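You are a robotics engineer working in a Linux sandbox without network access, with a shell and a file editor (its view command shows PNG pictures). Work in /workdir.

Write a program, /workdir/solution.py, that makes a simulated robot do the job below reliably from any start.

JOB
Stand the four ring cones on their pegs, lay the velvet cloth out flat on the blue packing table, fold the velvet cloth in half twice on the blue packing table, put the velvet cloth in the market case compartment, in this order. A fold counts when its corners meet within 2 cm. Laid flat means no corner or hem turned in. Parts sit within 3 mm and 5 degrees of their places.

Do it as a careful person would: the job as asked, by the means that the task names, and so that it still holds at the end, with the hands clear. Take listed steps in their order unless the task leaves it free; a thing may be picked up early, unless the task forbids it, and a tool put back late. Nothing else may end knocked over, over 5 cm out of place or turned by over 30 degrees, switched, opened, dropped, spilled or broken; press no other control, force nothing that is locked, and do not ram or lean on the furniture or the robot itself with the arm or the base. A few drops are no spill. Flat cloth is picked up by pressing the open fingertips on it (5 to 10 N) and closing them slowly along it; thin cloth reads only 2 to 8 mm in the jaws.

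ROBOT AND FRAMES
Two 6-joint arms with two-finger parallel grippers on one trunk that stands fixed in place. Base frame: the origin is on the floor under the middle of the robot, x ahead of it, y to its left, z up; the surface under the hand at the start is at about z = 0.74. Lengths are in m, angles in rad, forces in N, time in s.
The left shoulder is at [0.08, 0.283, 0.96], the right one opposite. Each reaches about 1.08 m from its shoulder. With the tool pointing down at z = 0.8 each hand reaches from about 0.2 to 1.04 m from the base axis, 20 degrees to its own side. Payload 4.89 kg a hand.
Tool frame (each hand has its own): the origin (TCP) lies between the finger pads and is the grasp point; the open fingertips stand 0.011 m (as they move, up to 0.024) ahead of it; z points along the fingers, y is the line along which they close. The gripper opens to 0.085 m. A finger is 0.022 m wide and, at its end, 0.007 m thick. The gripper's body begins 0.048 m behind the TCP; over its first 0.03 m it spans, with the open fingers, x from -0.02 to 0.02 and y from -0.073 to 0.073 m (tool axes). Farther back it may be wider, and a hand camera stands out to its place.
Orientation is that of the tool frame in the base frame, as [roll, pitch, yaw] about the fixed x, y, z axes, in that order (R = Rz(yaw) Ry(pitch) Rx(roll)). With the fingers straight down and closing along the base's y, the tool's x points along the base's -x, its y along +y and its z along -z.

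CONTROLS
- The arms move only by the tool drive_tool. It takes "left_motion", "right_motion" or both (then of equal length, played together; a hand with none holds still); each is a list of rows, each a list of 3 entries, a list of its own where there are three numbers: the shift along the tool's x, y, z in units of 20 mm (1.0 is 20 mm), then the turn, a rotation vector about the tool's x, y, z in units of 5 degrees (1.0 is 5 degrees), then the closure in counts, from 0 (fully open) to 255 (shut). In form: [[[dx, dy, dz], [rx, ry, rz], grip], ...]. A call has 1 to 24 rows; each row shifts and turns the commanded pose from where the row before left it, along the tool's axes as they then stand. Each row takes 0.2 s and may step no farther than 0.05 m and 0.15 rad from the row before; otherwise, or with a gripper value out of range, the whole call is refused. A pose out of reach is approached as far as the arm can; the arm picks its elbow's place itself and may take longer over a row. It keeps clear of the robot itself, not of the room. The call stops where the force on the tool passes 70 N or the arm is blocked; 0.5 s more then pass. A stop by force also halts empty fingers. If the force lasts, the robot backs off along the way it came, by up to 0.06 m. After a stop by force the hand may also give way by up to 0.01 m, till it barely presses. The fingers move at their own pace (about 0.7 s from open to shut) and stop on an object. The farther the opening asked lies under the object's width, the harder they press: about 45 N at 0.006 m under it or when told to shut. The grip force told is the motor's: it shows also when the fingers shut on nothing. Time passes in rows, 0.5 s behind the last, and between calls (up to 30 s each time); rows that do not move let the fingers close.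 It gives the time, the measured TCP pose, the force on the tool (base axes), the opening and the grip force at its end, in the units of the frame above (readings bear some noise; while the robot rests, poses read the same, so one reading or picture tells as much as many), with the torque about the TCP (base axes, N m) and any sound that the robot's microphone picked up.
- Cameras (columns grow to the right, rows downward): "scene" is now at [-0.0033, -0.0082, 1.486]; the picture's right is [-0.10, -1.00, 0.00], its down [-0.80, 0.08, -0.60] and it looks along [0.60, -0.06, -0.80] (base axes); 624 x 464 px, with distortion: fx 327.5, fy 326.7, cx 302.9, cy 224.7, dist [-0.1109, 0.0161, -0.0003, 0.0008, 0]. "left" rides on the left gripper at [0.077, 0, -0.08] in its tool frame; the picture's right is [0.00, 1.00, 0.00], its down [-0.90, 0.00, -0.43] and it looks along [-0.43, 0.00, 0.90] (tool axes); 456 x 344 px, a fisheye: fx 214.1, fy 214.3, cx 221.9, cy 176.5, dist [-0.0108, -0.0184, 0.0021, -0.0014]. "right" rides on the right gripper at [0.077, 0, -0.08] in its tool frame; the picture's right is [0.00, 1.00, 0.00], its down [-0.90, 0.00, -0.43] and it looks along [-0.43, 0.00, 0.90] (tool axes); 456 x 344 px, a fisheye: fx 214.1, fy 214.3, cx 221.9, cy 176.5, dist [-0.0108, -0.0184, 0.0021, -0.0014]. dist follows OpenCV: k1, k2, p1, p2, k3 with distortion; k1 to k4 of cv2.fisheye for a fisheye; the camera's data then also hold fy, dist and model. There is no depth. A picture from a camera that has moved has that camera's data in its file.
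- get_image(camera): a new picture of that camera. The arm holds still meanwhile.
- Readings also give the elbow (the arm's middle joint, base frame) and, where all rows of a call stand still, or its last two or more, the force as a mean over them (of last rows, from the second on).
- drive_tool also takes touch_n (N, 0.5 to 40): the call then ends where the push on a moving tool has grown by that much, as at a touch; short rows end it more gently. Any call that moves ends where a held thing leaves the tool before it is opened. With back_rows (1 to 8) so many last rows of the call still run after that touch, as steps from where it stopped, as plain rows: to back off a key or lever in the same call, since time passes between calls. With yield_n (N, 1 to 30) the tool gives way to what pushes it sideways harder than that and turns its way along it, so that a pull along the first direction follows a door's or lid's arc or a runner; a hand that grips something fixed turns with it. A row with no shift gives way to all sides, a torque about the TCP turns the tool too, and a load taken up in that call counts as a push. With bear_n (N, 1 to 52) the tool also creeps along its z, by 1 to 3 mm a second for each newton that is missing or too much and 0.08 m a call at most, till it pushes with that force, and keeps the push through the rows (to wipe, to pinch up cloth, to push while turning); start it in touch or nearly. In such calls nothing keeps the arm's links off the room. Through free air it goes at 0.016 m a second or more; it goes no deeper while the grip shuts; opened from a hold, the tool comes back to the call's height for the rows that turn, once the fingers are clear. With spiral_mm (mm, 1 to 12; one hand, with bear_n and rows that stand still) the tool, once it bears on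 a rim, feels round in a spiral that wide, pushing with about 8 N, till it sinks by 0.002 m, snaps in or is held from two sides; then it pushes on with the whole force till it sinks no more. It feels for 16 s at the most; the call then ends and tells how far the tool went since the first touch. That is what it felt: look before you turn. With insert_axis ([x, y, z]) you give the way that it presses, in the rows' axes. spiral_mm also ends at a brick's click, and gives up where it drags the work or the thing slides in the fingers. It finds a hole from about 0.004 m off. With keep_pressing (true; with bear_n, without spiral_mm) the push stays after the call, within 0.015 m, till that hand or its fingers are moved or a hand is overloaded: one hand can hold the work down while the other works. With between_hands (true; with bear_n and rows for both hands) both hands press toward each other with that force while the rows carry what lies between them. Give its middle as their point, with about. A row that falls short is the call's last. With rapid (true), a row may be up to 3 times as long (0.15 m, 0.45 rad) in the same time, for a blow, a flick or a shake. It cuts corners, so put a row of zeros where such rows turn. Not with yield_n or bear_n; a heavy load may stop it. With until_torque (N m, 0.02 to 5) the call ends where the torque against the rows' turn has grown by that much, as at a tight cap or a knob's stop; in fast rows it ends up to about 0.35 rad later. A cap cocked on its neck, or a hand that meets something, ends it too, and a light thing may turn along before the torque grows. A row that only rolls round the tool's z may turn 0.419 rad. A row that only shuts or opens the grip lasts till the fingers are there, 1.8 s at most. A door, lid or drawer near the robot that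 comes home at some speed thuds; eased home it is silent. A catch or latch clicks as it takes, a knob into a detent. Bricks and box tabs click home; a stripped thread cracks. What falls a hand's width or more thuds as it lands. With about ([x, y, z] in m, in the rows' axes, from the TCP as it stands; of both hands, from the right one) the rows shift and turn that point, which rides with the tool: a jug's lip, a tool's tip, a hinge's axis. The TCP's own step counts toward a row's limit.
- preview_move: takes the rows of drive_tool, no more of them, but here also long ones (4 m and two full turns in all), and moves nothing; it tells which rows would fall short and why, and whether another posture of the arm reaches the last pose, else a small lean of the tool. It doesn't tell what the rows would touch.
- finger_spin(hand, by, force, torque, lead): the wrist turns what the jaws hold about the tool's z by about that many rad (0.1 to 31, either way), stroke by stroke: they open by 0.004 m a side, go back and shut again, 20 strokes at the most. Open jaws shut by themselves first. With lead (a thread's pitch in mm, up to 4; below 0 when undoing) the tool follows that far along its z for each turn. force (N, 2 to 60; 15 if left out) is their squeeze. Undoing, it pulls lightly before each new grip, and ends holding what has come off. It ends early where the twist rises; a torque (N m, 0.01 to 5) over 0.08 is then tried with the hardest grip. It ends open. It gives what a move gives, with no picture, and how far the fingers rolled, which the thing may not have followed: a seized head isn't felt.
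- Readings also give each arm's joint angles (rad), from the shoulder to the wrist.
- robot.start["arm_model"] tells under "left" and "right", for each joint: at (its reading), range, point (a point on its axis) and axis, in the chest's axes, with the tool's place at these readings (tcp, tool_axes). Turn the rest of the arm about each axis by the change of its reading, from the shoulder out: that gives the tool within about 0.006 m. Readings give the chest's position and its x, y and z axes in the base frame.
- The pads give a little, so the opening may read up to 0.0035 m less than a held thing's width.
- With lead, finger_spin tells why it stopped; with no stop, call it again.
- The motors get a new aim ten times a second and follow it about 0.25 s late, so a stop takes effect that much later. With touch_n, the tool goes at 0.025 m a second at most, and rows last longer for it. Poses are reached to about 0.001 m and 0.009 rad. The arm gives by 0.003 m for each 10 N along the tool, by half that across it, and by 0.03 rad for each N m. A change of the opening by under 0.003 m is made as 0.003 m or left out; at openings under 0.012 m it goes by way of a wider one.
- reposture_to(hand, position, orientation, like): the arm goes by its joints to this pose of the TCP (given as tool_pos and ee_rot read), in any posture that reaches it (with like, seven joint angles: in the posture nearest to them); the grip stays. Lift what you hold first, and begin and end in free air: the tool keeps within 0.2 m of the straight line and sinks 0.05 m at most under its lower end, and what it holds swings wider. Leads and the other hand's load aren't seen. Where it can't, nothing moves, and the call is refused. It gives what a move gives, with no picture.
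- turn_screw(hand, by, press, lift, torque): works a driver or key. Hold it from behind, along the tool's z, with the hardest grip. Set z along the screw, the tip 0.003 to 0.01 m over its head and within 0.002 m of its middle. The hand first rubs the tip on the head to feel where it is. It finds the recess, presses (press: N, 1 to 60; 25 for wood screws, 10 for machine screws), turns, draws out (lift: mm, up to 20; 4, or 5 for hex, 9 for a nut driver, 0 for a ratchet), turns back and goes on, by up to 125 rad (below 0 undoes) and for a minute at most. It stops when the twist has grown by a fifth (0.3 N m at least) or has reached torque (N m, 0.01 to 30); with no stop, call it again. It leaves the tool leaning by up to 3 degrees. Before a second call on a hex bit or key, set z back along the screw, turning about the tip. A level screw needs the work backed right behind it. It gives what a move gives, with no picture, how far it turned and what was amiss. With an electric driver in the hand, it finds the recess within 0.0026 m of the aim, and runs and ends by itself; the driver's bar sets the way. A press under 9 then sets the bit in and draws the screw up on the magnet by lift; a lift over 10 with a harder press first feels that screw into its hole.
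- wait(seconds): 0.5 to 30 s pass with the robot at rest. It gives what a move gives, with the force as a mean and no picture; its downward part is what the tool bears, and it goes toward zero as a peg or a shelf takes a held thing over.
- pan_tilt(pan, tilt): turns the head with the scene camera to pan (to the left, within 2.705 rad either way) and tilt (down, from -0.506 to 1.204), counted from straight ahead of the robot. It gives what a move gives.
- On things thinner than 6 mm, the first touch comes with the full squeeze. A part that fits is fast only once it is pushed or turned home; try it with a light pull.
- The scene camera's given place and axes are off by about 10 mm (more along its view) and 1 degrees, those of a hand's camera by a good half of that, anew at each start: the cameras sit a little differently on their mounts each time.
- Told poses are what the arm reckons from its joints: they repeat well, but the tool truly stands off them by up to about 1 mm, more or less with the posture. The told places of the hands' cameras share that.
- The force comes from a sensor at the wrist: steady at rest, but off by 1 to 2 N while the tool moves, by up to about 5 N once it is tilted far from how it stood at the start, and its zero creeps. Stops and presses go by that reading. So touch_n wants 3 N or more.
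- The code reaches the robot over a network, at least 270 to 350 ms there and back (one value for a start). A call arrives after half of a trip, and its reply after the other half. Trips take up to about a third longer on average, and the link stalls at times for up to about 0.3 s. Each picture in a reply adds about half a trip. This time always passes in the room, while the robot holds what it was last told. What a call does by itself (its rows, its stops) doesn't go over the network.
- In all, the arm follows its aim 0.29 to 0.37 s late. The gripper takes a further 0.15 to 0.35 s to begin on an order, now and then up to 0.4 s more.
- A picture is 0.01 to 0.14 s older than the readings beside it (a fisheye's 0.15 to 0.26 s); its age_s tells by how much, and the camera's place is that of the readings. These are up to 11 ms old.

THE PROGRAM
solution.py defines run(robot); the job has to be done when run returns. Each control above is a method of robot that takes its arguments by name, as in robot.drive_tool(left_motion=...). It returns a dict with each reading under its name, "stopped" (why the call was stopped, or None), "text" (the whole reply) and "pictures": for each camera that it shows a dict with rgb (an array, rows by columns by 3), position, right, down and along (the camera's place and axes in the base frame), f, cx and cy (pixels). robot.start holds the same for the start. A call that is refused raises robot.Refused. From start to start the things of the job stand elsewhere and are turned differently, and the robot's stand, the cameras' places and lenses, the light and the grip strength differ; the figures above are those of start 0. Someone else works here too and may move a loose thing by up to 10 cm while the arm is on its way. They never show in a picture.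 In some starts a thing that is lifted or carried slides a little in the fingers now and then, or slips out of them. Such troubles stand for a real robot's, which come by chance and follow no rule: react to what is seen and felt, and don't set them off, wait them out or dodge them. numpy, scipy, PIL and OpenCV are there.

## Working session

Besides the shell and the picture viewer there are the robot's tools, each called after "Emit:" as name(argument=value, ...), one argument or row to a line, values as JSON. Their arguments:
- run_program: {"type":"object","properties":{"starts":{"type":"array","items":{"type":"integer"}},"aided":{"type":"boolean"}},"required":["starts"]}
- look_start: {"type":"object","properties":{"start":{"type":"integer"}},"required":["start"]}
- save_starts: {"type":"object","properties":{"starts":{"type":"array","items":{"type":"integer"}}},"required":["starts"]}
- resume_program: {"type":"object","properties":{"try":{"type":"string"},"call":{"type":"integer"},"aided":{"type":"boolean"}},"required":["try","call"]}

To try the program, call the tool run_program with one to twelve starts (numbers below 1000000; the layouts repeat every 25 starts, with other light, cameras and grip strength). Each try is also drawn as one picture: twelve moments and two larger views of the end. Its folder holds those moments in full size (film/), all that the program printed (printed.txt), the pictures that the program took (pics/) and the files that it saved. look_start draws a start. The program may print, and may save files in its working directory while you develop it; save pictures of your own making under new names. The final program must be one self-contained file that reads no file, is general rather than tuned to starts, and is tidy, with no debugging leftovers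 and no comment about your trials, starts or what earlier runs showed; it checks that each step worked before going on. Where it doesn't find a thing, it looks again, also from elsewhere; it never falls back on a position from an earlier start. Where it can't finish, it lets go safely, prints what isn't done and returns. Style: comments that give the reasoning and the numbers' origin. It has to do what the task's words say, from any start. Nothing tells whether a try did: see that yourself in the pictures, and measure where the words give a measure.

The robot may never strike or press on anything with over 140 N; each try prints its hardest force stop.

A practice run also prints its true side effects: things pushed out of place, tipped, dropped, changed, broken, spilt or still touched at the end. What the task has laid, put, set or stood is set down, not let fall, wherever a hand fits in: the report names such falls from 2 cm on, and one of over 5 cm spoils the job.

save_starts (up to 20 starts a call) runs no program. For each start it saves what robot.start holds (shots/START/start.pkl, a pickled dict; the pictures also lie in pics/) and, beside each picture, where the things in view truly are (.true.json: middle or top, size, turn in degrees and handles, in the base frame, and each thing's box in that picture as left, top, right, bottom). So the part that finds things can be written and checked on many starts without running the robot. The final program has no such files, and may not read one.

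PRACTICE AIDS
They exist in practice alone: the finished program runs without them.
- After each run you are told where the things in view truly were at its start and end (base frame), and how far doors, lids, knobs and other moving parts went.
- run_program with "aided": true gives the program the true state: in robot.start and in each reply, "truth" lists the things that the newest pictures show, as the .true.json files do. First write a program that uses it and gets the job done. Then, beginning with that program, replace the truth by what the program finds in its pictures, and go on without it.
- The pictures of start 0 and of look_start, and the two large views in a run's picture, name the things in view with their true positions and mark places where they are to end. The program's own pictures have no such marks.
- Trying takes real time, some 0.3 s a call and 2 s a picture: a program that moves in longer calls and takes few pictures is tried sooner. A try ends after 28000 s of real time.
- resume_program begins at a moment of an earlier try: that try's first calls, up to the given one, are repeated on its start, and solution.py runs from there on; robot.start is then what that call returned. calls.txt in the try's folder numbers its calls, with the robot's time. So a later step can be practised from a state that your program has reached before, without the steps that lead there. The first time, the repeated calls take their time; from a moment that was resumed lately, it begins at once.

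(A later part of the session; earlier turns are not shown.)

```bash
cd /workdir; cat src/b_see.py
```

```text
# ---------------------------------------------------------------- seeing
class View:
    """One picture of a hand's fisheye, with the camera's place and the colours in it.

    Colours are taken relative to the table's blue in the same picture, which cancels exposure and
    colour cast. `red` and `blue` are then log(R/G) and log(B/G); they read 0 and 0 on the table,
    0.17 and -0.13 on the board, 0.22 and -0.25 on a cone, 0.49 and -0.52 on the case, and
    0.4 to 1 and -0.1 to 0.3 on the velvet."""

    def __init__(self, picture, hand, mount):
        self.picture, self.hand = picture, hand
        self.place(mount)
        rgb = picture["rgb"].astype(np.float32)
        logs = np.log(cv2.GaussianBlur(rgb, (0, 0), 0.8) + 2)
        lit = cv2.GaussianBlur(rgb, (0, 0), 1.5).mean(2) > 30
        blueness = cv2.GaussianBlur(logs[..., 2] - logs[..., 0], (0, 0), 1.5)
        table = np.median(logs[lit & (blueness > np.percentile(blueness[lit], 92) - 0.15)], axis=0)
        logs -= table
        self.red, self.blue = logs[..., 0] - logs[..., 1], logs[..., 2] - logs[..., 1]
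        self.bright = logs[..., 1]
        self.rgb = rgb / np.exp(table)
        self.open = self.unhidden(rgb)

    def place(self, mount):
        """mount: how far the camera sits off its told place (shift, rotation vector; own axes)."""
        told = np.column_stack([self.picture[axis] for axis in ("right", "down", "along")])
        self.eye = np.array(self.picture["position"]) + told @ mount[:3]
        self.axes = told @ turn(mount[3:])

    def unhidden(self, rgb):
        """The pixels inside the lens's circle that the hand itself doesn't cover."""
        count, parts = cv2.connectedComponents((cv2.GaussianBlur(rgb, (0, 0), 1.5).max(2) < 16).astype(np.uint8))
        corners = parts[[0, 0, -1, -1], [0, -1, 0, -1]]
        hidden = np.isin(parts, corners[corners > 0]).astype(np.uint8)
        for middle, half in hand_boxes(self.hand.width)[:5]:
            outline = self.pixels(self.hand.p + (middle + half * BOX_CORNERS) @ self.hand.R.T)
            cv2.fillConvexPoly(hidden, cv2.convexHull(outline.astype(np.int32)), 1)
        return cv2.dilate(hidden, np.ones((13, 13), np.uint8)) == 0

    def pixels(self, points):
        c, k = self.picture, self.picture["dist"]
        x, y, z = np.moveaxis((points - self.eye) @ self.axes, -1, 0)
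        r = np.hypot(x, y) + 1e-12
        t = np.minimum(np.arctan2(r, z), 1.5)       # the lens's polynomial folds back farther out
        scale = t * (1 + t**2 * (k[0] + t**2 * (k[1] + t**2 * (k[2] + t**2 * k[3])))) / r
        return np.stack([c["f"] * x * scale + c["cx"], c["fy"] * y * scale + c["cy"]], -1)

    def ground(self, pixels, z):
        """Where the rays of these pixels meet the level z."""
        c, k = self.picture, self.picture["dist"]
        a, b = (pixels[..., 0] - c["cx"]) / c["f"], (pixels[..., 1] - c["cy"]) / c["fy"]
        t = r = np.hypot(a, b) + 1e-12
        for _ in range(6):
            t = np.minimum(r / (1 + t**2 * (k[0] + t**2 * (k[1] + t**2 * (k[2] + t**2 * k[3])))), 1.5)
        ray = np.stack([a / r * np.sin(t), b / r * np.sin(t), np.cos(t)], -1) @ self.axes.T
        return self.eye + ray * ((z - self.eye[2]) / np.minimum(ray[..., 2], -1e-3))[..., None]

    def read(self, field, pixels):
        return map_coordinates(field.astype(np.float32), [pixels[..., 1], pixels[..., 0]], order=1)

    def at(self, field, points):
        return self.read(field, self.pixels(points))

    def shows(self, table, margin):
        """The pixels whose rays end on the table, at least `margin` inside its blue field."""
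        grid = np.stack(np.meshgrid(*map(np.arange, self.open.shape[::-1])), -1)
        return self.open & table.covers(self.ground(grid, TOP), margin)

    def is_table(self):
        paler = np.clip(self.bright, 0, 0.3) / 3        # the top's sheen washes its blue out
        return self.open & (np.abs(self.red) < 0.1 + paler) & (np.abs(self.blue) < 0.08 + paler / 2)

    def is_wood(self):
        return self.open & (self.red > 0.33) & (self.blue < -0.33)

    def is_velvet(self):
        return self.open & (self.red + self.blue > 0.22) & (self.red > 0.25)

    def snap(self, field, points, outward, reach):
        """For points near an edge: the pixels where `field` falls most steeply on the way outward,
        and that way's direction in the picture."""
        start = self.pixels(points)
        along = self.pixels(points + np.cross(UP, outward) * 1e-3) - start
        normal = along[:, ::-1] * [1, -1] / np.linalg.norm(along, axis=1)[:, None]
        normal *= np.sign(np.sum(normal * (self.pixels(points + outward * 1e-3) - start), axis=1))[:, None]
        steps = np.arange(-reach - 3, reach + 3.01, 0.25)
        profile = self.read(field, start[:, None] + steps[:, None] * normal[:, None])
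        slope = gaussian_filter1d(profile, 3.0, axis=1, order=1)
        offset = steps[12 + np.argmin(slope[:, 12:-12], axis=1)]
        return start + offset[:, None] * normal, normal


class Frame:
    """A level frame on the table: x along `heading`, y to its left."""

    def __init__(self, x, y, heading):
        self.origin, self.heading = np.array([x, y, 0.0]), heading
        self.x = level(heading)
        self.y = np.cross(UP, self.x)

    def point(self, x, y, z=TOP):
        x, y, z = (np.asarray(value, float)[..., None] for value in (x, y, z))
        return self.origin + x * self.x + y * self.y + z * UP

    def local(self, points):
        return (np.asarray(points)[..., :2] - self.origin[:2]) @ np.array([self.x[:2], self.y[:2]]).T

    def values(self):
        return np.array([self.origin[0], self.origin[1], self.heading])


class Chart:
    """A square grid of points on a level plane, for looking at pictures as from straight above."""

    def __init__(self, frame, xs, ys, cell, z):
        self.frame, self.corner, self.cell, self.z = frame, np.array([xs[0], ys[0]]), cell, z
        self.points = frame.point(*np.meshgrid(np.arange(*xs, cell), np.arange(*ys, cell)), z)

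    def place(self, cells):
        xy = self.corner + np.asarray(cells, float) * self.cell
        return self.frame.point(xy[..., 0], xy[..., 1], self.z)

    def largest(self, mask, trim, bridge=1):
        """Outline (in cells) of the largest patch, without what is thinner than `trim` cells."""
        mask = cv2.morphologyEx(mask.astype(np.uint8), cv2.MORPH_OPEN, np.ones((trim, trim)))
        mask = cv2.morphologyEx(mask, cv2.MORPH_CLOSE, np.ones((bridge, bridge)))
        outlines = cv2.findContours(mask, cv2.RETR_EXTERNAL, cv2.CHAIN_APPROX_NONE)[0]
        return max(outlines, key=cv2.contourArea)[:, 0] if outlines else None

    def rectangle(self, outline):
        """The frame (x along the longer side), length and width of the tightest rectangle."""
        a, b, c, _ = self.place(cv2.boxPoints(cv2.minAreaRect(outline)))
        long, short = sorted([b - a, c - b], key=np.linalg.norm, reverse=True)
        return Frame(*(a + c)[:2] / 2, heading_of(long)), np.linalg.norm(long), np.linalg.norm(short)


class Table(Frame):
    """The origin is the blue field's corner nearest the robot. x runs along the front edge, away
    from the robot; the field lies at x > 0 and -DEPTH < y < 0, with the room's wall behind it."""
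    DEPTH, LENGTH = 0.52, 1.3

    def chart(self, cell, z=TOP, margin=0.0, length=LENGTH):
        return Chart(self, (-margin, length + margin), (-self.DEPTH - margin, margin), cell, z)

    def covers(self, points, margin=0.0):
        x, y = np.moveaxis(self.local(points), -1, 0)
        return (x > margin) & (x < self.LENGTH - margin) & (y < -margin) & (y > margin - self.DEPTH)


def find_table(view):
    """A first idea of the table's frame: the corner of the blue field that is nearest the robot."""
    chart = Chart(Frame(0, 0, 0), (0.0, 1.6), (-0.9, 0.9), 0.004, TOP)
    blue = view.is_table() & (view.red < 0.09)      # a white wall in daylight reads 0.15
    outline = chart.largest(view.at(blue, chart.points) > 0.5, 3, 9)
    if outline is None:
        return None
    points = chart.place(outline)

    def straightness(heading):      # the long edges gather many points in one line
        across = points @ level(heading + np.pi / 2)
        return np.sum(np.bincount(((across - across.min()) / 0.008).astype(int)).astype(float) ** 2)

    heading = max(np.radians(np.arange(-20, 110, 0.5)), key=straightness)
    frame = Frame(0, 0, heading)
    x, y = frame.local(points).T
    if np.ptp(y) < 0.8 * Table.DEPTH:
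        return None
    return Table(*frame.point(x[y > y.max() - 0.8 * Table.DEPTH].min(), y.max())[:2], heading)


def fit_edges(views, samples, field, trusted, start, mount=None):
    """Move a frame (and, if given, the camera's mount) till its edges lie on those in the pictures.
    samples(view) gives edge points and outward directions in that frame; trusted(view, inside,
    outside) tells by the colours on both sides which edges are the ones sought.
    Returns the frame's values, the mount, and the number of edge points that agree within a pixel."""
    values = np.array(start, float) if mount is None else np.r_[start, mount]
    prior = np.array([0.008] * 3 + [0.015] * 3)     # about the mounts' stated scatter

    def settle(values):
        if mount is not None:
            for view in views:
                view.place(values[3:])
        return Frame(*values[:3])

    def misses(values):
        frame = settle(values)
        return np.concatenate([np.sum((view.pixels(frame.point(*local.T)) - found) * normal, axis=1)
                               for view, local, found, normal in edges])

    for reach in (14, 8, 4, 2):
        frame, edges = settle(values), []
        for view in views:
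            local, outward = samples(view, frame)
            outward = outward[:, :1] * frame.x + outward[:, 1:] * frame.y
            found, normal = view.snap(field(view), frame.point(*local.T), outward, reach)
            good = trusted(view, found - 3 * normal, found + 3 * normal)
            edges.append((view, local[good], found[good], normal[good]))
        if sum(len(edge[1]) for edge in edges) < 12:
            return values[:3], mount, 0
        # The slight pull toward `start` holds the frame in a direction that no visible edge fixes.
        values = least_squares(lambda v: np.r_[misses(v), (v[:3] - start) * 60, v[3:] / prior[:len(v) - 3] * 0.3],
                               values, loss="cauchy", f_scale=reach / 5, x_scale=0.01).x
    return values[:3], values[3:], int(np.sum(np.abs(misses(values)) < 1.0))


def warmth(view):
    """Red less blue is linear in the pixels, so a blurred edge stays in its place."""
    return view.rgb[..., 0] - view.rgb[..., 2]


def fit_table(views, table):
    """Fit the front edge and the near end, where the blue field meets its white edging."""
    along, across = np.linspace(0.03, 0.9, 60), np.linspace(0.03, Table.DEPTH - 0.03, 40)
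    local = np.array([[x, 0.0, TOP] for x in along] + [[0.0, -y, TOP] for y in across])
    outward = np.array([[0.0, 1.0]] * len(along) + [[-1.0, 0.0]] * len(across))

    def trusted(view, inside, outside):
        return (view.read(view.is_table(), inside) > 0.9) & (view.read(view.bright, outside) > 0.15)

    values, _, agree = fit_edges(views, lambda view, frame: (local, outward), lambda view: -view.rgb[..., 0],
                                 trusted, table.values())
    return Table(*values) if agree >= 40 else None


def find_case(view, table, heading=None):
    """A first idea of the case's frame, x toward the pegs; `heading` is how it was last seen."""
    chart = table.chart(0.002, TOP + CASE_HEIGHT)
    wood = view.is_wood() & view.shows(table, -RIM)        # the floor is wooden too
    outline = chart.largest(view.at(wood, chart.points) > 0.5, 3, 7)
    if outline is None:
        return None
    frame, length, width = chart.rectangle(outline)
    if abs(length - CASE_LENGTH) > 0.03 or abs(width - CASE_WIDTH) > 0.03:
        return None

    def divider(frame):         # its top is a bright line with shade on both sides
        grid = np.meshgrid(DIVIDER_X + np.arange(-0.024, 0.024, 0.001), np.linspace(-0.08, 0.08, 30))
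        profile = view.at(view.bright, frame.point(*grid, TOP + CASE_HEIGHT)).mean(0)
        return np.max(profile[8:-8] - (profile[:-16] + profile[16:]) / 2)

    both = [frame, Frame(*frame.origin[:2], wrap(frame.heading + np.pi))]
    return max(both, key=divider if heading is None else lambda f: np.cos(f.heading - heading))


def fit_case(views, case, mount=None, agreeing=35):
    """Fit the case's outline against the blue table; returns its frame (or None) and the mount."""
    def samples(view, frame):
        half, eye = np.array([CASE_LENGTH, CASE_WIDTH]) / 2, frame.local(view.eye)
        local, outward = [], []
        for out in np.array([[1.0, 0.0], [0.0, 1.0], [-1.0, 0.0], [0.0, -1.0]]):
            # Seen from outside a wall, the outline is that wall's foot; else it is its top.
            z = TOP if eye @ out > half @ np.abs(out) else TOP + CASE_HEIGHT
            for share in np.linspace(-0.92, 0.92, 30):
                local.append([*(out + share * out[::-1]) * half, z])
                outward.append(out)
        return np.array(local), np.array(outward)

    def trusted(view, inside, outside):
        return (view.read(view.is_wood(), inside) > 0.5) & (view.read(view.open & (view.red < 0.15), outside) > 0.5)

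    values, mount, agree = fit_edges(views, samples, warmth, trusted, case.values(), mount)
    return Frame(*values) if agree >= agreeing * len(views) else None, mount


def peg_places(case):
    """The feet of the four pegs, the one nearest the table's front edge first."""
    return case.point(PEG_X, PEG_PITCH * np.array([1.5, 0.5, -0.5, -1.5]), TOP + WALL)


def find_board(view, table):
    chart = table.chart(0.002, TOP + BOARD_HEIGHT, -0.02)
    grey = view.open & (np.hypot(view.red - 0.17, view.blue + 0.13) < 0.09) & (view.bright < 0.1)
    outline = chart.largest(view.at(grey, chart.points) > 0.5, 9)
    if outline is None:
        return None
    frame, length, width = chart.rectangle(outline)
    if abs(length - BOARD_LENGTH) > 0.03 or abs(width - BOARD_WIDTH) > 0.02:
        return None
    return frame if frame.x @ table.x > 0 else Frame(*frame.origin[:2], wrap(frame.heading + np.pi))


Cone = namedtuple("Cone", "foot axis")


def cone_circles(cone):
    side = unit(np.cross(cone.axis, [1.0, 0.0, 0.0] if abs(cone.axis[2]) > 0.9 else UP))
    angles = np.linspace(0, 2 * np.pi, 20, endpoint=False)[:, None]
    ring = np.cos(angles) * side + np.sin(angles) * np.cross(cone.axis, side)
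    return cone.foot + CONE_PROFILE[:, :1, None] * cone.axis + CONE_PROFILE[:, 1:, None] * ring


class ConeFinder:
    """Fits the cones' outline, in any attitude, to the ivory patches of one or more pictures."""
    ZOOM = 3        # outlines are drawn this much finer than the pixels

    def __init__(self, views, table):
        self.views, self.table, self.votes = views, table, []
        for view in views:
            # Ivory is yellower than the board and the table's sheen, and less red than the wood.
            ivory = (np.clip((-0.15 - view.blue) / 0.06, 0, 1) * np.clip((0.41 - view.red) / 0.08, 0, 1)
                     * np.clip((view.red - 0.05) / 0.1, 0, 1))
            # Against the dark case it may be overexposed and lose its hue; table and board stay under 170.
            ivory = np.maximum(ivory, np.clip((view.picture["rgb"].min(2) - 170.0) / 30, 0, 1))
            gold = (view.blue < -0.4) & (view.red - 0.2 < -0.3 * view.blue)
            # The table's edging and the wall are ivory as well, so only the blue field votes.
            vote = ((2 * ivory - 1) * (view.shows(table, 0.008) & ~gold)).astype(np.float32)
            self.votes.append(cv2.resize(vote, None, fx=self.ZOOM, fy=self.ZOOM, interpolation=cv2.INTER_LINEAR))

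    def outline(self, view, vote, cone):
        """The part of the votes round the cone's outline, and that outline as a mask on it."""
        circles = (view.pixels(cone_circles(cone)) + 0.5) * self.ZOOM - 0.5
        low = np.clip(circles.min((0, 1)).astype(int), 0, None)
        high = np.clip(circles.max((0, 1)).astype(int) + 2, 0, None)
        patch = vote[low[1]:high[1], low[0]:high[0]]
        mask = np.zeros(patch.shape, np.uint8)
        if mask.size:
            for pair in zip(circles, circles[1:]):
                cv2.fillConvexPoly(mask, cv2.convexHull(((np.vstack(pair) - low) * 16).astype(np.int32)), 1, shift=4)
        return patch, mask > 0

    def support(self, cone):
        """Mean vote inside the outlines, and the ivory that they cover (cm2 in a picture)."""
        total = area = covered = 0.0
        for view, vote in zip(self.views, self.votes):
            patch, mask = self.outline(view, vote, cone)
            total, area = total + patch[mask].sum(), area + np.count_nonzero(patch[mask])
            covered += patch[mask].sum() * (100 * (view.eye[2] - TOP) / view.picture["f"] / self.ZOOM) ** 2
        return total / max(area, 1), covered / len(self.views)

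    def covered(self, cone):
        return self.support(cone)[1]

    def refine(self, make, start, steps):
        def cost(x):
            cone = make(start + x * steps)
            sunk = max(0.0, TOP - cone_circles(cone)[..., 2].min())
            return 500 * sunk - self.covered(cone)

        simplex = np.vstack([np.zeros(len(steps)), np.eye(len(steps))])
        best = minimize(cost, simplex[0], method="Nelder-Mead",
                        options=dict(initial_simplex=simplex, xatol=0.03, fatol=0.01)).x
        return make(start + best * steps)

    def upright(self, foot):
        return self.refine(lambda v: Cone(at_height(v, foot[2]), UP), foot[:2], np.full(2, 0.004))

    def lying(self, middle):
        """The best fit of a cone that lies flat with its thick part near `middle`."""
        def make(v):
            return Cone(at_height(v, z) - 0.018 * level(v[2]), level(v[2]))

        z = self.stands_on(middle, 0.15) + CONE_RADIUS
        starts = sorted((np.r_[middle[:2], heading] for heading in np.radians(np.arange(0, 360, 20))),
                        key=lambda v: -self.covered(make(v)))
        return max((self.refine(make, start, np.array([0.006, 0.006, 0.2]))
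                    for start in starts[:3] + [starts[0] + [0, 0, np.pi]]), key=self.covered)

    def free(self, cone):
        """Refit in all five freedoms, turning about the middle of the thick part."""
        def make(v):
            axis = unit(cone.axis + v[3] * side + v[4] * np.cross(cone.axis, side))
            return Cone(v[:3] - 0.02 * axis, axis)

        side = unit(cone_circles(cone)[0, 0] - cone.foot)
        return self.refine(make, np.r_[cone.foot + 0.02 * cone.axis, 0, 0], np.array([0.004] * 3 + [0.2] * 2))

    def claim(self, cone):
        for view, vote in zip(self.views, self.votes):
            patch, mask = self.outline(view, vote, cone)
            if mask.size:
                patch[cv2.dilate(mask.astype(np.uint8), np.ones((9, 9))) > 0] = 0

    def stands_on(self, foot, least_blue=0.3):
        """Board and case floor are equally high; the bare table shows as blue round the foot."""
        ring = foot + 0.023 * np.array([level(a) for a in np.linspace(0, 2 * np.pi, 24, endpoint=False)])
        blue = np.mean([view.at(view.is_table(), ring) for view in self.views])
        return TOP if blue > least_blue else TOP + BOARD_HEIGHT

    def seated(self, peg):
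        cone = self.upright(peg)
        if np.linalg.norm(cone.foot - peg) > 0.0045 or self.support(cone)[0] < 0.55:
            return False
        self.claim(cone)
        return True

    def fit(self, middle, least_tilt, *guesses):
        """The cone whose thick part is near `middle`: upright, unless a tilted one fits clearly better."""
        standing = self.upright(at_height(middle, TOP + BOARD_HEIGHT))
        standing = self.upright(at_height(standing.foot, self.stands_on(standing.foot)))
        lying = self.lying(middle)
        tipped = max(map(self.free, guesses + (standing, self.free(lying))), key=self.covered)
        # With its further freedoms the free fit always does a little better.
        if self.covered(tipped) < 1.05 * self.covered(lying):
            tipped = lying
        better = self.covered(tipped) > (1 + least_tilt / 4) * self.covered(standing)
        return tipped if better and tipped.axis[2] < np.cos(least_tilt) else standing

    @staticmethod
    def shading(view, cone):
        """How much the brightness varies inside the outline: 0.3 or more on a cone, which is round.
        Sunlight can turn a patch of the board ivory too, but that varies by some 0.1."""
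        circles = cone_circles(cone)
        inner = circles + 0.3 * (circles.mean(1, keepdims=True) - circles)
        return np.ptp(np.percentile(view.at(view.bright, np.linspace(inner[:-1], inner[1:], 5)), [10, 90]))

    def loose(self, most):
        """Up to `most` cones that aren't claimed yet, starting from the thickest ivory patches."""
        cones = []
        for view, vote in zip(self.views, self.votes):
            tried = np.ones(vote.shape, np.uint8)
            for _ in range(most + 4):
                depth = cv2.distanceTransform((vote > 0).astype(np.uint8) * tried, cv2.DIST_L2, 3)
                _, thickness, _, pixel = cv2.minMaxLoc(depth)
                if len(cones) == most or thickness < 3 * self.ZOOM:
                    break
                cv2.circle(tried, pixel, int(1.5 * thickness), 0, -1)
                # A cone that leans by less than 30 degrees rights itself unless something holds it.
                cone = self.fit(view.ground(np.array(pixel) / self.ZOOM, TOP + 0.02), np.radians(30))
                mean, covered = self.support(cone)
                # From straight above a cone covers 7 cm2.
                if mean > 0.5 and covered > 3 and self.shading(view, cone) > 0.25:
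                    cones.append(cone)
                    self.claim(cone)
        return cones


Corner = namedtuple("Corner", "point inward angle")


class Cloth:
    """The cloth's outline: points about 1 mm apart that run anticlockwise."""

    def __init__(self, points, view=None):
        self.view = view
        lengths = np.r_[0, np.cumsum(np.linalg.norm(np.diff(points, axis=0), axis=1))]
        even = np.stack([np.interp(np.arange(0, lengths[-1], 0.001), lengths, axis) for axis in points.T], 1)
        even = gaussian_filter1d(even, 1.5, axis=0, mode="wrap")
        area = np.sum(np.cross(even, np.roll(even, -1, axis=0))[:, 2]) / 2
        self.points, self.area = even if area > 0 else even[::-1], abs(area)
        self.middle = (even.min(0) + even.max(0)) / 2
        along = np.roll(self.points, -4, axis=0) - np.roll(self.points, 4, axis=0)
        self.outward = np.cross(along, UP) / np.linalg.norm(along, axis=1)[:, None]

    def depth(self, point):
        """How far a point lies inside the outline."""
        return cv2.pointPolygonTest(self.points[:, :2].astype(np.float32), (float(point[0]), float(point[1])), True)

    def corners(self):
        """The places where the outline turns outward sharply, judged over 18 mm on either side."""
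        ahead, behind = (np.roll(self.points, shift, axis=0) - self.points for shift in (-18, 18))
        angles = np.arctan2(np.cross(ahead, behind)[:, 2], np.sum(ahead * behind, axis=1)) % (2 * np.pi)
        sharpest = np.all([angles <= np.roll(angles, shift) for shift in range(-15, 16)], axis=0)
        return [Corner(self.points[i], unit(unit(ahead[i]) + unit(behind[i])), angles[i])
                for i in np.nonzero(sharpest & (angles < np.radians(140)))[0]]

    def quadrangle(self):
        """The points where the lines of the four sides cross, anticlockwise."""
        box = cv2.boxPoints(cv2.minAreaRect(self.points[:, :2].astype(np.float32))).astype(float)
        box = box[np.argsort([heading_of(corner - box.mean(0)) for corner in box])]
        lines = []
        for a, b in zip(box, np.roll(box, -1, axis=0)):
            along = unit(b - a)
            share = (self.points[:, :2] - a) @ along / np.linalg.norm(b - a)
            facing = self.outward[:, :2] @ [along[1], -along[0]] > 0.7
            side = self.points[facing & (np.abs(share - 0.5) < 0.42), :2]
            if len(side) < 5:
                side = np.array([a, b])
            dx, dy, x, y = cv2.fitLine(side.astype(np.float32), cv2.DIST_L1, 0, 1e-4, 1e-3).ravel()
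            lines.append([dy, -dx, dx * y - dy * x])
        crossings = np.cross(np.roll(lines, 1, axis=0), lines)
        return np.c_[crossings[:, :2] / crossings[:, 2:], np.full(4, self.points[0, 2])]

    def hems(self, direction):
        """The quadrangle's corners, beginning with the right one of the side that faces `direction`."""
        corners = self.quadrangle()
        return np.roll(corners, -np.argmax((corners + np.roll(corners, -1, axis=0)) @ direction), axis=0)

    def size(self):
        """Width and length of the tightest rectangle."""
        return sorted(cv2.minAreaRect(self.points[:, :2].astype(np.float32))[1])

    def kite(self, short_of):
        """The narrow end of a long outline, and the two places `short_of` its broad end."""
        far = np.linalg.norm(self.points[:, None] - self.points[None, ::5], axis=2).max(1)
        one = np.argmax(far)
        other = np.argmax(np.linalg.norm(self.points - self.points[one], axis=1))
        count, steps = len(self.points), int(1000 * short_of)
        tip, tail = sorted((one, other), key=lambda i: np.linalg.norm(self.points[i - steps] - self.points[(i + steps) % count]))
        return (Corner(self.points[tip], unit(self.points[tail] - self.points[tip]), np.pi / 2),
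                [Corner(self.points[i % count], -self.outward[i % count], np.pi) for i in (tail - steps, tail + steps)])

    def shortfalls(self):
        """Lay the flat cloth's square over the outline. Returns points round that square, the way
        outward at each, and how far the cloth stays behind there."""
        def misfit(values):     # cloth may be missing inside the square, but can't lie outside it
            distance = box_distance(np.abs(Frame(*values).local(self.points)) - half)
            return np.sum(np.where(distance > 0, 2 * distance, 0.004 * np.log1p(np.abs(distance) / 0.004)))

        half = CLOTH_SIDE / 2
        a, b, _, _ = self.quadrangle()
        start = np.r_[self.middle[:2], heading_of(b - a)]
        simplex = start + np.vstack([np.zeros(3), np.diag([0.01, 0.01, 0.05])])
        frame = Frame(*minimize(misfit, start, method="Nelder-Mead", options=dict(initial_simplex=simplex)).x)
        shares = np.array([[x, y] for x in np.linspace(-1, 1, 7) for y in np.linspace(-1, 1, 7) if max(abs(x), abs(y)) == 1])
        points = frame.point(*(shares * half).T)
        outward = [unit(np.fix(x) * frame.x + np.fix(y) * frame.y) for x, y in shares]
        return points, np.array(outward), np.array([-self.depth(point) for point in points])

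    def agrees_with(self, view, near):
        """Whether the outline round the point `near` is still where a new picture shows it."""
        close = np.linalg.norm(self.points - near, axis=1) < 0.07
        inside, outside = (self.points[close] + self.outward[close] * way for way in (-0.008, 0.012))
        seen = (view.at(view.open, inside) > 0.9) & (view.at(view.open, outside) > 0.9)
        same = (view.at(view.is_velvet(), inside) > 0.5) & (view.at(view.is_velvet(), outside) < 0.5)
        return np.count_nonzero(same & seen) >= 0.5 * np.count_nonzero(seen)


def find_cloth(view, table, z):
    """The cloth, as far as it is over the table, and whether the picture shows all of it."""
    chart = table.chart(0.001, z, RIM)
    outline = chart.largest(view.at(view.is_velvet(), chart.points) > 0.5, 4, 7)
    if outline is None or cv2.contourArea(outline) < 2000:      # mm2; a tight heap covers 10000
        return None, False
    cloth = Cloth(chart.place(outline), view)
    around = cloth.points + 0.006 * cloth.outward
    return cloth, bool(np.all(view.at(view.open, around[table.covers(around)]) > 0.5))
```

```bash
cd /workdir; cat src/a_core.py src/c_job.py
```

```text
"""Ring cones onto their pegs; velvet cloth laid flat, folded twice and put into the case.

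The left hand's camera does nearly all the looking. It is first calibrated on the case, whose size is
known, and every place used afterwards is measured in its pictures. Lengths are in m, angles in
rad, forces in N.
"""
import itertools
from collections import namedtuple
from contextlib import suppress

import cv2
import numpy as np
from scipy.ndimage import gaussian_filter1d, map_coordinates
from scipy.optimize import least_squares, minimize
from scipy.spatial.transform import Rotation

# ---------------------------------------------------------------- the robot (from its data sheet)
HANDS = ("left", "right")
ARM_BASE = {"left": np.array([0.06, 0.42, 0.96]), "right": np.array([0.06, -0.42, 0.96])}
SIDE_OFFSET, WRIST_OFFSET, TOOL_LENGTH = 0.134, 0.100, 0.242   # link lengths in arm_model
MAX_STRETCH = 0.806          # upper arm and forearm are 0.817 long; the elbow may not straighten
MAX_ROLL = np.radians(165)   # the last joint ends at 175 degrees
OPEN, SHUT = 0.085, 0.0
TIP_OPEN, TIP_SHUT = 0.011, 0.024      # fingertips ahead of the TCP
FINGER_HALF_WIDTH = 0.011
CAMERA_AT = np.array([0.077, 0.0, -0.08])
CAMERA_PITCH = 0.445         # the hand camera looks this far off the fingers' direction

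# ---------------------------------------------------------------- the things (measured sizes)
TOP = 0.74                   # table top
RIM = 0.010                  # white edging round its blue field
CASE_LENGTH, CASE_WIDTH, CASE_HEIGHT, WALL = 0.28, 0.22, 0.032, 0.006
DIVIDER_X, COMPARTMENT_X = 0.059, -0.039     # from the case's middle, toward the pegs
PEG_X, PEG_PITCH, PEG_HEIGHT = 0.098, 0.052, 0.016
BOARD_LENGTH, BOARD_WIDTH, BOARD_HEIGHT = 0.25, 0.056, 0.006
CONE_RADIUS, CONE_HEIGHT = 0.015, 0.080
CONE_PROFILE = np.array([[0.000, 0.0145], [0.032, 0.0150], [0.034, 0.0120], [0.046, 0.0110],
                         [0.048, 0.0085], [0.080, 0.0045]])   # height, radius
CLOTH_SIDE = 0.295

UP = np.array([0.0, 0.0, 1.0])
Pose = namedtuple("Pose", "p R width", defaults=[None])   # width None: the jaws stay as they are


class Mishap(Exception):
    """A move went wrong in a way that a new look and a new attempt can mend."""


class Slip(Mishap):
    """The robot reports that a held thing has left the fingers."""


class Unfinished(Exception):
    """The job can't be carried further."""


def unit(v):
    return np.asarray(v, float) / np.linalg.norm(v)


def level(heading):
    return np.array([np.cos(heading), np.sin(heading), 0.0])


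def heading_of(v):
    return np.arctan2(v[1], v[0])


def wrap(angle):
    return (angle + np.pi) % (2 * np.pi) - np.pi


def at_height(p, z):
    return np.array([p[0], p[1], z])


def turn(rotation_vector):
    return Rotation.from_rotvec(rotation_vector).as_matrix()


def down(yaw, lean=0.0, toward=None):
    """Fingers down, closing across the heading `yaw`, with the camera behind them on that heading.
    The fingertips swing out by `lean` toward the heading `toward` (left out: toward `yaw`)."""
    swing = np.cross(level(yaw if toward is None else toward), UP) * lean
    return turn(swing) @ turn(UP * yaw) @ np.diag([-1.0, 1.0, -1.0])


def azimuth(hand, pose):
    """Heading of the arm's plane, which passes beside the wrist by the side offset."""
    wrist = pose.p - TOOL_LENGTH * pose.R[:, 2] - ARM_BASE[hand]
    skew = np.arcsin(min(1.0, SIDE_OFFSET / np.hypot(wrist[0], wrist[1])))
    return heading_of(wrist) + (skew if hand == "left" else -skew)


def reaches(hand, pose):
    """Whether the elbow and the last joint allow this pose."""
    z = pose.R[:, 2]
    normal = np.cross(UP, level(azimuth(hand, pose)))
    link = unit(np.cross(z, normal))
    inward = -normal if hand == "left" else normal
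    span = pose.p - TOOL_LENGTH * z - WRIST_OFFSET * link - SIDE_OFFSET * inward - ARM_BASE[hand]
    return np.linalg.norm(span) < MAX_STRETCH and -link @ pose.R[:, 0] > np.cos(MAX_ROLL)


def leaning(hand, p, yaw, width=None):
    """The pose at p that is as upright as the arm's reach allows."""
    outward = heading_of(p - ARM_BASE[hand])
    for lean in np.arange(0.0, 1.0, 0.02):
        pose = Pose(p, down(yaw, lean, outward), width)
        if reaches(hand, pose):
            return pose
    raise Mishap("a place is out of reach")


def attitude(hand, pose):
    """Tilt (a level rotation vector) and yaw of a pose. The yaw is counted round the arm's own
    plane, so that blending two attitudes never turns the wrist through its end stop."""
    z = pose.R[:, 2]
    axis = np.cross(-UP, z)
    tilt = axis / max(np.linalg.norm(axis), 1e-9) * np.arctan2(np.linalg.norm(axis), -z[2])
    yaw = heading_of(-(turn(-tilt) @ pose.R)[:, 0])
    plane = azimuth(hand, pose)
    return np.array([tilt[0], tilt[1], plane + wrap(yaw - plane)])


def raised(pose, by):
    return pose._replace(p=pose.p + UP * by)


def fingertips_at(spot, R, width):
    """The pose that brings the lowest edge of the shut fingertips to `spot`."""
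    edge = -np.clip(5 * R[2, 0], -1, 1) * FINGER_HALF_WIDTH * R[:, 0]
    return Pose(spot - TIP_SHUT * R[:, 2] - edge, R, width)


def tip_length(width):
    """The fingertips swing on an arc: most of their advance comes early in the closing."""
    return TIP_SHUT - (TIP_SHUT - TIP_OPEN) * (width / OPEN) ** 3


def hand_boxes(width):
    """The hand as boxes (middle, half sizes) in the tool frame, fingers first."""
    tip, boxes = tip_length(width), []
    for side in (1, -1):
        boxes.append(([0, side * (width / 2 + 0.005), tip - 0.02], [FINGER_HALF_WIDTH, 0.005, 0.02]))
    for side in (1, -1):
        boxes.append(([0, side * (width / 2 + 0.014), tip - 0.05], [0.017, 0.014, 0.014]))
    boxes += [([0, 0, -0.075], [0.02, 0.052 + width / 4, 0.027]),      # knuckles
              ([-0.012, 0, -0.15], [0.052, 0.04, 0.06]),               # body with its plug
              ([0, 0, -0.25], [0.055, 0.055, 0.06]),                   # wrist
              (CAMERA_AT + [0.007, 0, -0.014], [0.021, 0.021, 0.021])]
    return np.array(boxes)


BOX_CORNERS = np.array([[x, y, z] for x in (-1, 1) for y in (-1, 1) for z in (-1, 1)])


def box_distance(beyond):
    """Distance from a box, below zero inside it, of points that lie `beyond` its faces."""
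    return np.linalg.norm(np.maximum(beyond, 0.0), axis=-1) + np.minimum(beyond.max(-1), 0.0)


def clearance(pose, obstacles):
    """Least gap between the hand and balls (x, y, z, radius), or, fingers apart, the table.
    The room between the fingers counts as hand, since they would close on what is there."""
    boxes = hand_boxes(pose.width)
    corners = boxes[2:, None, 0] + boxes[2:, None, 1] * BOX_CORNERS
    lowest = pose.p[2] + (corners @ pose.R[2]).min()
    boxes[0, 1, 1] += boxes[0, 0, 1]
    boxes[0, 0, 1] = 0.0
    local = (obstacles[:, :3] - pose.p) @ pose.R
    gaps = box_distance(np.abs(local[None] - boxes[:, None, 0]) - boxes[:, None, 1]) - obstacles[:, 3]
    return min(gaps.min(), lowest - TOP)


def hand_balls(pose):
    """A hand as an obstacle to the other one."""
    boxes = hand_boxes(pose.width)
    return np.c_[pose.p + boxes[:, 0] @ pose.R.T, boxes[:, 1].max(1)]


class Arms:
    """Turns poses in the base frame into the rows of drive_tool and keeps the last readings."""
    MAX_ROWS, MAX_TURN = 24, 0.14

    def __init__(self, robot):
        self.robot, self.now = robot, robot.start
        self.width = {hand: min(OPEN, self.opening(hand)) for hand in HANDS}

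    def pose(self, hand):
        R = Rotation.from_euler("xyz", self.now[hand + "_ee_rot"]).as_matrix()
        return Pose(np.array(self.now[hand + "_tool_pos"]), R)

    def opening(self, hand):
        return self.now[hand + "_opening"]

    def force(self, hand):
        return np.array(self.now[hand + "_ft_force"])

    def move(self, ways, step=0.045, rows=1, **options):
        """Lead each hand through its list of poses; two hands pass theirs at the same time.
        Each leg takes at least `rows` rows. Returns why a call stopped, if it ended by feel."""
        state = {hand: self.pose(hand)._replace(width=self.width[hand]) for hand in ways}
        plan = {hand: [] for hand in ways}
        for goals in zip(*ways.values()):
            legs = {}
            for hand, goal in zip(ways, goals):
                if goal.width is None:
                    goal = goal._replace(width=state[hand].width)
                legs[hand] = (state[hand], goal, attitude(hand, state[hand]), attitude(hand, goal))
                state[hand] = goal
            count = max(max(np.linalg.norm(b.p - a.p) / step, np.linalg.norm(tb - ta) / self.MAX_TURN)
                        for a, b, ta, tb in legs.values())
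            count = max(rows, int(np.ceil(count)))
            for hand, (a, b, ta, tb) in legs.items():
                R = a.R
                for share in np.arange(1, count + 1) / count:
                    t = ta + (tb - ta) * share
                    after = turn([t[0], t[1], 0.0]) @ down(t[2])
                    plan[hand].append((R.T @ (b.p - a.p) / count, Rotation.from_matrix(R.T @ after).as_rotvec(),
                                       a.width + (b.width - a.width) * share))
                    R = after
        return self.play(plan, **options)

    def hold(self, hands, width=None, rows=1, **options):
        """Rows that stand still while the jaws go to `width` at an even pace."""
        plan = {}
        for hand in hands:
            start = self.width[hand]
            widths = np.linspace(start, start if width is None else width, rows + 1)[1:]
            plan[hand] = [(np.zeros(3), np.zeros(3), w) for w in widths]
        return self.play(plan, **options)

    def play(self, plan, **options):
        by_feel = "touch_n" in options or "spiral_mm" in options
        for first in range(0, len(next(iter(plan.values()))), self.MAX_ROWS):
            motions = {}
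            for hand, rows in plan.items():
                rows = rows[first:first + self.MAX_ROWS]
                motions[hand + "_motion"] = [[(shift / 0.02).tolist(), (np.degrees(spin) / 5).tolist(),
                                              float(np.clip(255 * (1 - width / OPEN), 0, 255))]
                                             for shift, spin, width in rows]
                self.width[hand] = rows[-1][2]
            try:
                self.now = self.robot.drive_tool(**motions, **options)
            except self.robot.Refused as refusal:
                raise Mishap(str(refusal)) from refusal
            stopped = self.now["stopped"]
            if stopped and "left the tool" in stopped:
                raise Slip("something slipped from the fingers")
            if stopped and by_feel and "its limit" not in stopped:
                return stopped
            if stopped:
                raise Mishap(stopped)
            if "out of reach" in self.now["text"]:      # a row that falls short ends its call
                raise Mishap("a pose was out of reach")
        return None

    def lift(self, hands, by, **options):
        """Draw empty hands up. What they have slid along may be reported as lost on the way."""
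        ways = {hand: [raised(self.pose(hand), by)] for hand in hands}
        for _ in range(3):
            with suppress(Slip):
                return self.move(ways, **options)


# ---------------------------------------------------------------- the job
class Bench:
    """What is known of the table and the case, and the moves that all steps share."""
    TRAVEL_Z = 0.95          # fingertips 0.1 above the cones' tips
    # Out of the other arm's way, near the arm's own column and well off the wall.
    PARKED = {"left": Pose(np.array([0.5, 0.4, 1.05]), down(0.0), OPEN),
              "right": Pose(np.array([0.28, -0.27, 1.05]), down(np.pi / 4), OPEN)}

    def __init__(self, robot):
        self.robot, self.arms = robot, Arms(robot)
        self.mount = np.zeros(6)
        self.table = self.case = None

    def travel(self, **goals):
        """Bring hands to their poses; all but a small step goes over what stands on the table."""
        here = {hand: self.arms.pose(hand) for hand in goals}
        ways = {hand: [goal] for hand, goal in goals.items()}
        if any(np.linalg.norm((goal.p - here[hand].p)[:2]) > 0.03 or goal.R[:, 0] @ here[hand].R[:, 0] < 0.9
               for hand, goal in goals.items()):
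            for poses in (goals, here):
                if any(pose.p[2] < self.TRAVEL_Z for pose in poses.values()):
                    ways = {hand: [self.overhead(hand, poses[hand])] + way for hand, way in ways.items()}
        self.arms.move(ways, step=0.05)

    def overhead(self, hand, pose):
        """The pose at travelling height, drawn toward the shoulder as far as reach demands."""
        inward = unit(at_height(ARM_BASE[hand] - pose.p, 0))
        for back in np.arange(0, 0.2, 0.01):
            above = pose._replace(p=at_height(pose.p + back * inward, max(pose.p[2], self.TRAVEL_Z)))
            if reaches(hand, above):
                break
        return above

    def park(self, hand):
        self.travel(**{hand: self.PARKED[hand]})

    def picture(self, hand="left"):
        pose = self.arms.pose(hand)._replace(width=self.arms.opening(hand))
        return View(self.robot.get_image(camera=hand)["pictures"][hand], pose, self.mount * (hand == "left"))

    def look(self, eye, yaw, pitch=0.0, width=OPEN):
        """A picture from `eye`, straight down or pitched toward `yaw`. The hand hides what lies
        more than some 15 degrees toward `yaw`, so the eye belongs on that side of a thing."""
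        inward = unit(at_height(ARM_BASE["left"] - eye, 0))
        for back in np.arange(0, 0.4, 0.01):
            for twist in (0.0, -0.2, -0.4):
                R = down(yaw + twist, pitch - CAMERA_PITCH)
                pose = Pose(eye + back * inward - R @ CAMERA_AT, R, width)
                if reaches("left", pose):
                    self.travel(left=pose)
                    return self.picture()
        raise Mishap("no place to look from")

    def look_from_front(self, x, y, height, width=OPEN):
        return self.look(self.table.point(x, y, TOP + height), self.table.heading + np.pi / 2, width=width)

    def set_up(self):
        """Find the table and the case, and learn how the camera really sits on the hand."""
        self.park("right")
        # From 0.45 m up the fisheye takes in about 1.2 m of the room ahead of the robot.
        for x, y, yaw in ((0.55, 0.2, 2.3), (0.6, 0.1, -0.5), (0.45, 0.4, 1.5), (0.5, -0.05, 0.5)):
            view = self.look(np.array([x, y, TOP + 0.45]), yaw)
            self.table = find_table(view)
            case = self.table and find_case(view, self.table)
            if case and self.calibrate(view, case):
                return
        raise Unfinished("the table and the case weren't found")

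    def calibrate(self, overview, case):
        """Views from opposite sides, near and far, upright and pitched tell a shift of the camera
        from a turn of it, and both from the case's own place."""
        views = [overview]
        for side, offset, height, pitch in ((np.pi / 2, 0.07, 0.25, 0.0), (0.0, -0.05, 0.22, CAMERA_PITCH),
                                            (-np.pi / 2, -0.03, 0.2, CAMERA_PITCH), (-np.pi / 2, 0.07, 0.3, 0.0)):
            yaw = case.heading + side
            views.append(self.look(case.point(0, 0, TOP + height) + offset * level(yaw), yaw, pitch))
        case, mount = fit_case(views, case, np.zeros(6))
        if case is None:
            return False
        self.case, self.mount = case, mount
        self.table = fit_table(views, self.table)
        return self.table is not None

    def find_case_again(self, width=OPEN):
        """Measure the case anew, since it is loose; returns the picture."""
        x = self.table.local(self.case.origin)[0]
        for shift, height in ((0.03, 0.3), (0.0, 0.42), (-0.15, 0.42), (0.15, 0.42)):
            view = self.look_from_front(x + shift, -0.03, height, width)
            case = find_case(view, self.table, self.case.heading)
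            case = case and fit_case([view], case)[0]
            if case:
                self.case = case
                return view
        raise Unfinished("the case wasn't found again")

    def case_is_in_place(self):
        """Whether a picture from where the hand is shows the case's walls where they were."""
        case = fit_case([self.picture()], self.case, agreeing=15)[0]
        return case is not None and np.linalg.norm(peg_places(case) - peg_places(self.case), axis=1).max() < 0.005

    def in_case(self, point):
        return bool(np.all(np.abs(self.case.local(point)) < np.array([CASE_LENGTH, CASE_WIDTH]) / 2))

    def seated_cones(self):
        return [Cone(peg, UP) for peg in peg_places(self.case)]

    def near_wall(self):
        """How far along the table the case begins."""
        return self.table.local(self.case.point(-CASE_LENGTH / 2, np.array([-1, 1]) * CASE_WIDTH / 2))[:, 0].min()

    def slide_case(self, goal):
        """Slide the case along the table till it begins at `goal`. Both open fingertips bear on its
        end wall, from outside or from inside, and so keep it from turning. Returns whether it moved."""
        for slides in range(4):
            self.find_case_again()
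            shift = goal - self.near_wall()
            if abs(shift) < 0.008:
                return slides > 0
            way = np.sign(shift) * self.table.x
            face = -CASE_LENGTH / 2 + (-FINGER_HALF_WIDTH if shift > 0 else WALL + FINGER_HALF_WIDTH)
            touch = self.case.point(face, 0, TOP + 0.02 + TIP_OPEN)
            start, end = (Pose(touch + way * along, down(self.case.heading), OPEN) for along in (-0.007, abs(shift)))
            self.travel(left=raised(start, 0.045))
            if self.arms.move({"left": [start]}, step=0.01, touch_n=6) is None:
                self.arms.move({"left": [end]}, step=0.012)
                self.arms.move({"left": [end._replace(p=end.p - 0.01 * way)]})
                self.case = Frame(*(self.case.origin + abs(shift) * way)[:2], self.case.heading)
        raise Mishap("the case didn't slide to its place")

    def find_board(self):
        for x, y in ((0.4, -0.22), (0.25, -0.2), (0.55, -0.25)):
            board = find_board(self.look_from_front(x, y, 0.33), self.table)
            if board:
                return board
        return None

    def slide_board(self, board, shift):
        """Take the board's near end by its edges and slide it; returns where it is then."""
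        width = BOARD_WIDTH + 0.016
        grip = Pose(board.point(0.03 - BOARD_LENGTH / 2, 0, TOP + 0.001 + tip_length(BOARD_WIDTH)),
                    down(board.heading), width)
        self.travel(left=raised(grip, 0.03))
        if self.arms.move({"left": [grip]}, step=0.01, touch_n=5):
            raise Mishap("the fingers met something beside the board")
        self.arms.hold(["left"], SHUT)
        if abs(self.arms.opening("left") - BOARD_WIDTH) > 0.006:
            raise Mishap("the jaws didn't close on the board")
        self.arms.move({"left": [Pose(grip.p + shift, grip.R)]}, step=0.015)
        self.arms.hold(["left"], width)
        return Frame(*(board.origin + shift)[:2], board.heading)

    def obstacles(self, cones=()):
        """The case's walls and pegs, the given cones and the room's wall, as balls (x, y, z, radius)."""
        long, short = np.linspace(-0.137, 0.137, 56), np.linspace(-0.107, 0.107, 44)
        z = TOP + CASE_HEIGHT - WALL / 2
        walls = ([self.case.point(long, np.full(56, y), z) for y in (short[0], short[-1])]
                 + [self.case.point(np.full(44, x), short, z) for x in (long[0], DIVIDER_X, long[-1])])
        balls = [np.c_[points, np.full(len(points), WALL / 2)] for points in walls]
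        balls.append(np.c_[peg_places(self.case) + (PEG_HEIGHT - 0.005) * UP, np.full(4, 0.005)])
        heights = np.linspace(0.008, CONE_HEIGHT - 0.004, 10)
        for cone in cones:
            balls.append(np.c_[cone.foot + heights[:, None] * cone.axis, np.interp(heights, *CONE_PROFILE.T) + 0.001])
        x, z = np.meshgrid(np.arange(0, 1.0, 0.04), TOP + np.arange(0, 0.4, 0.04))
        balls.append(np.c_[self.table.point(x.ravel(), -Table.DEPTH - 0.1, z.ravel()), np.full(x.size, 0.09)])
        return np.vstack(balls)

    def off_the_wall(self, hand, pose):
        """The right arm's forearm and elbow run 0.19 m outside its wrist, along the room's wall."""
        wrist = pose.p - TOOL_LENGTH * pose.R[:, 2]
        return hand == "left" or self.table.local(wrist)[1] > 0.19 - Table.DEPTH - RIM

    def free_hands(self):
        """After a mishap: open both hands where they are and draw them up."""
        def draw_up():
            self.arms.move({hand: [self.overhead(hand, self.arms.pose(hand))] for hand in HANDS})

        def let_go():
            self.arms.play({hand: [(np.zeros(3), np.zeros(3), max(0.046, min(OPEN, self.arms.opening(hand) + 0.012)))]
                            for hand in HANDS})

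        for action in (let_go, draw_up, lambda: self.park("right")):
            for _ in range(3):      # a loss from the fingers stops the next call as well
                try:
                    action()
                    break
                except Mishap:
                    continue
```

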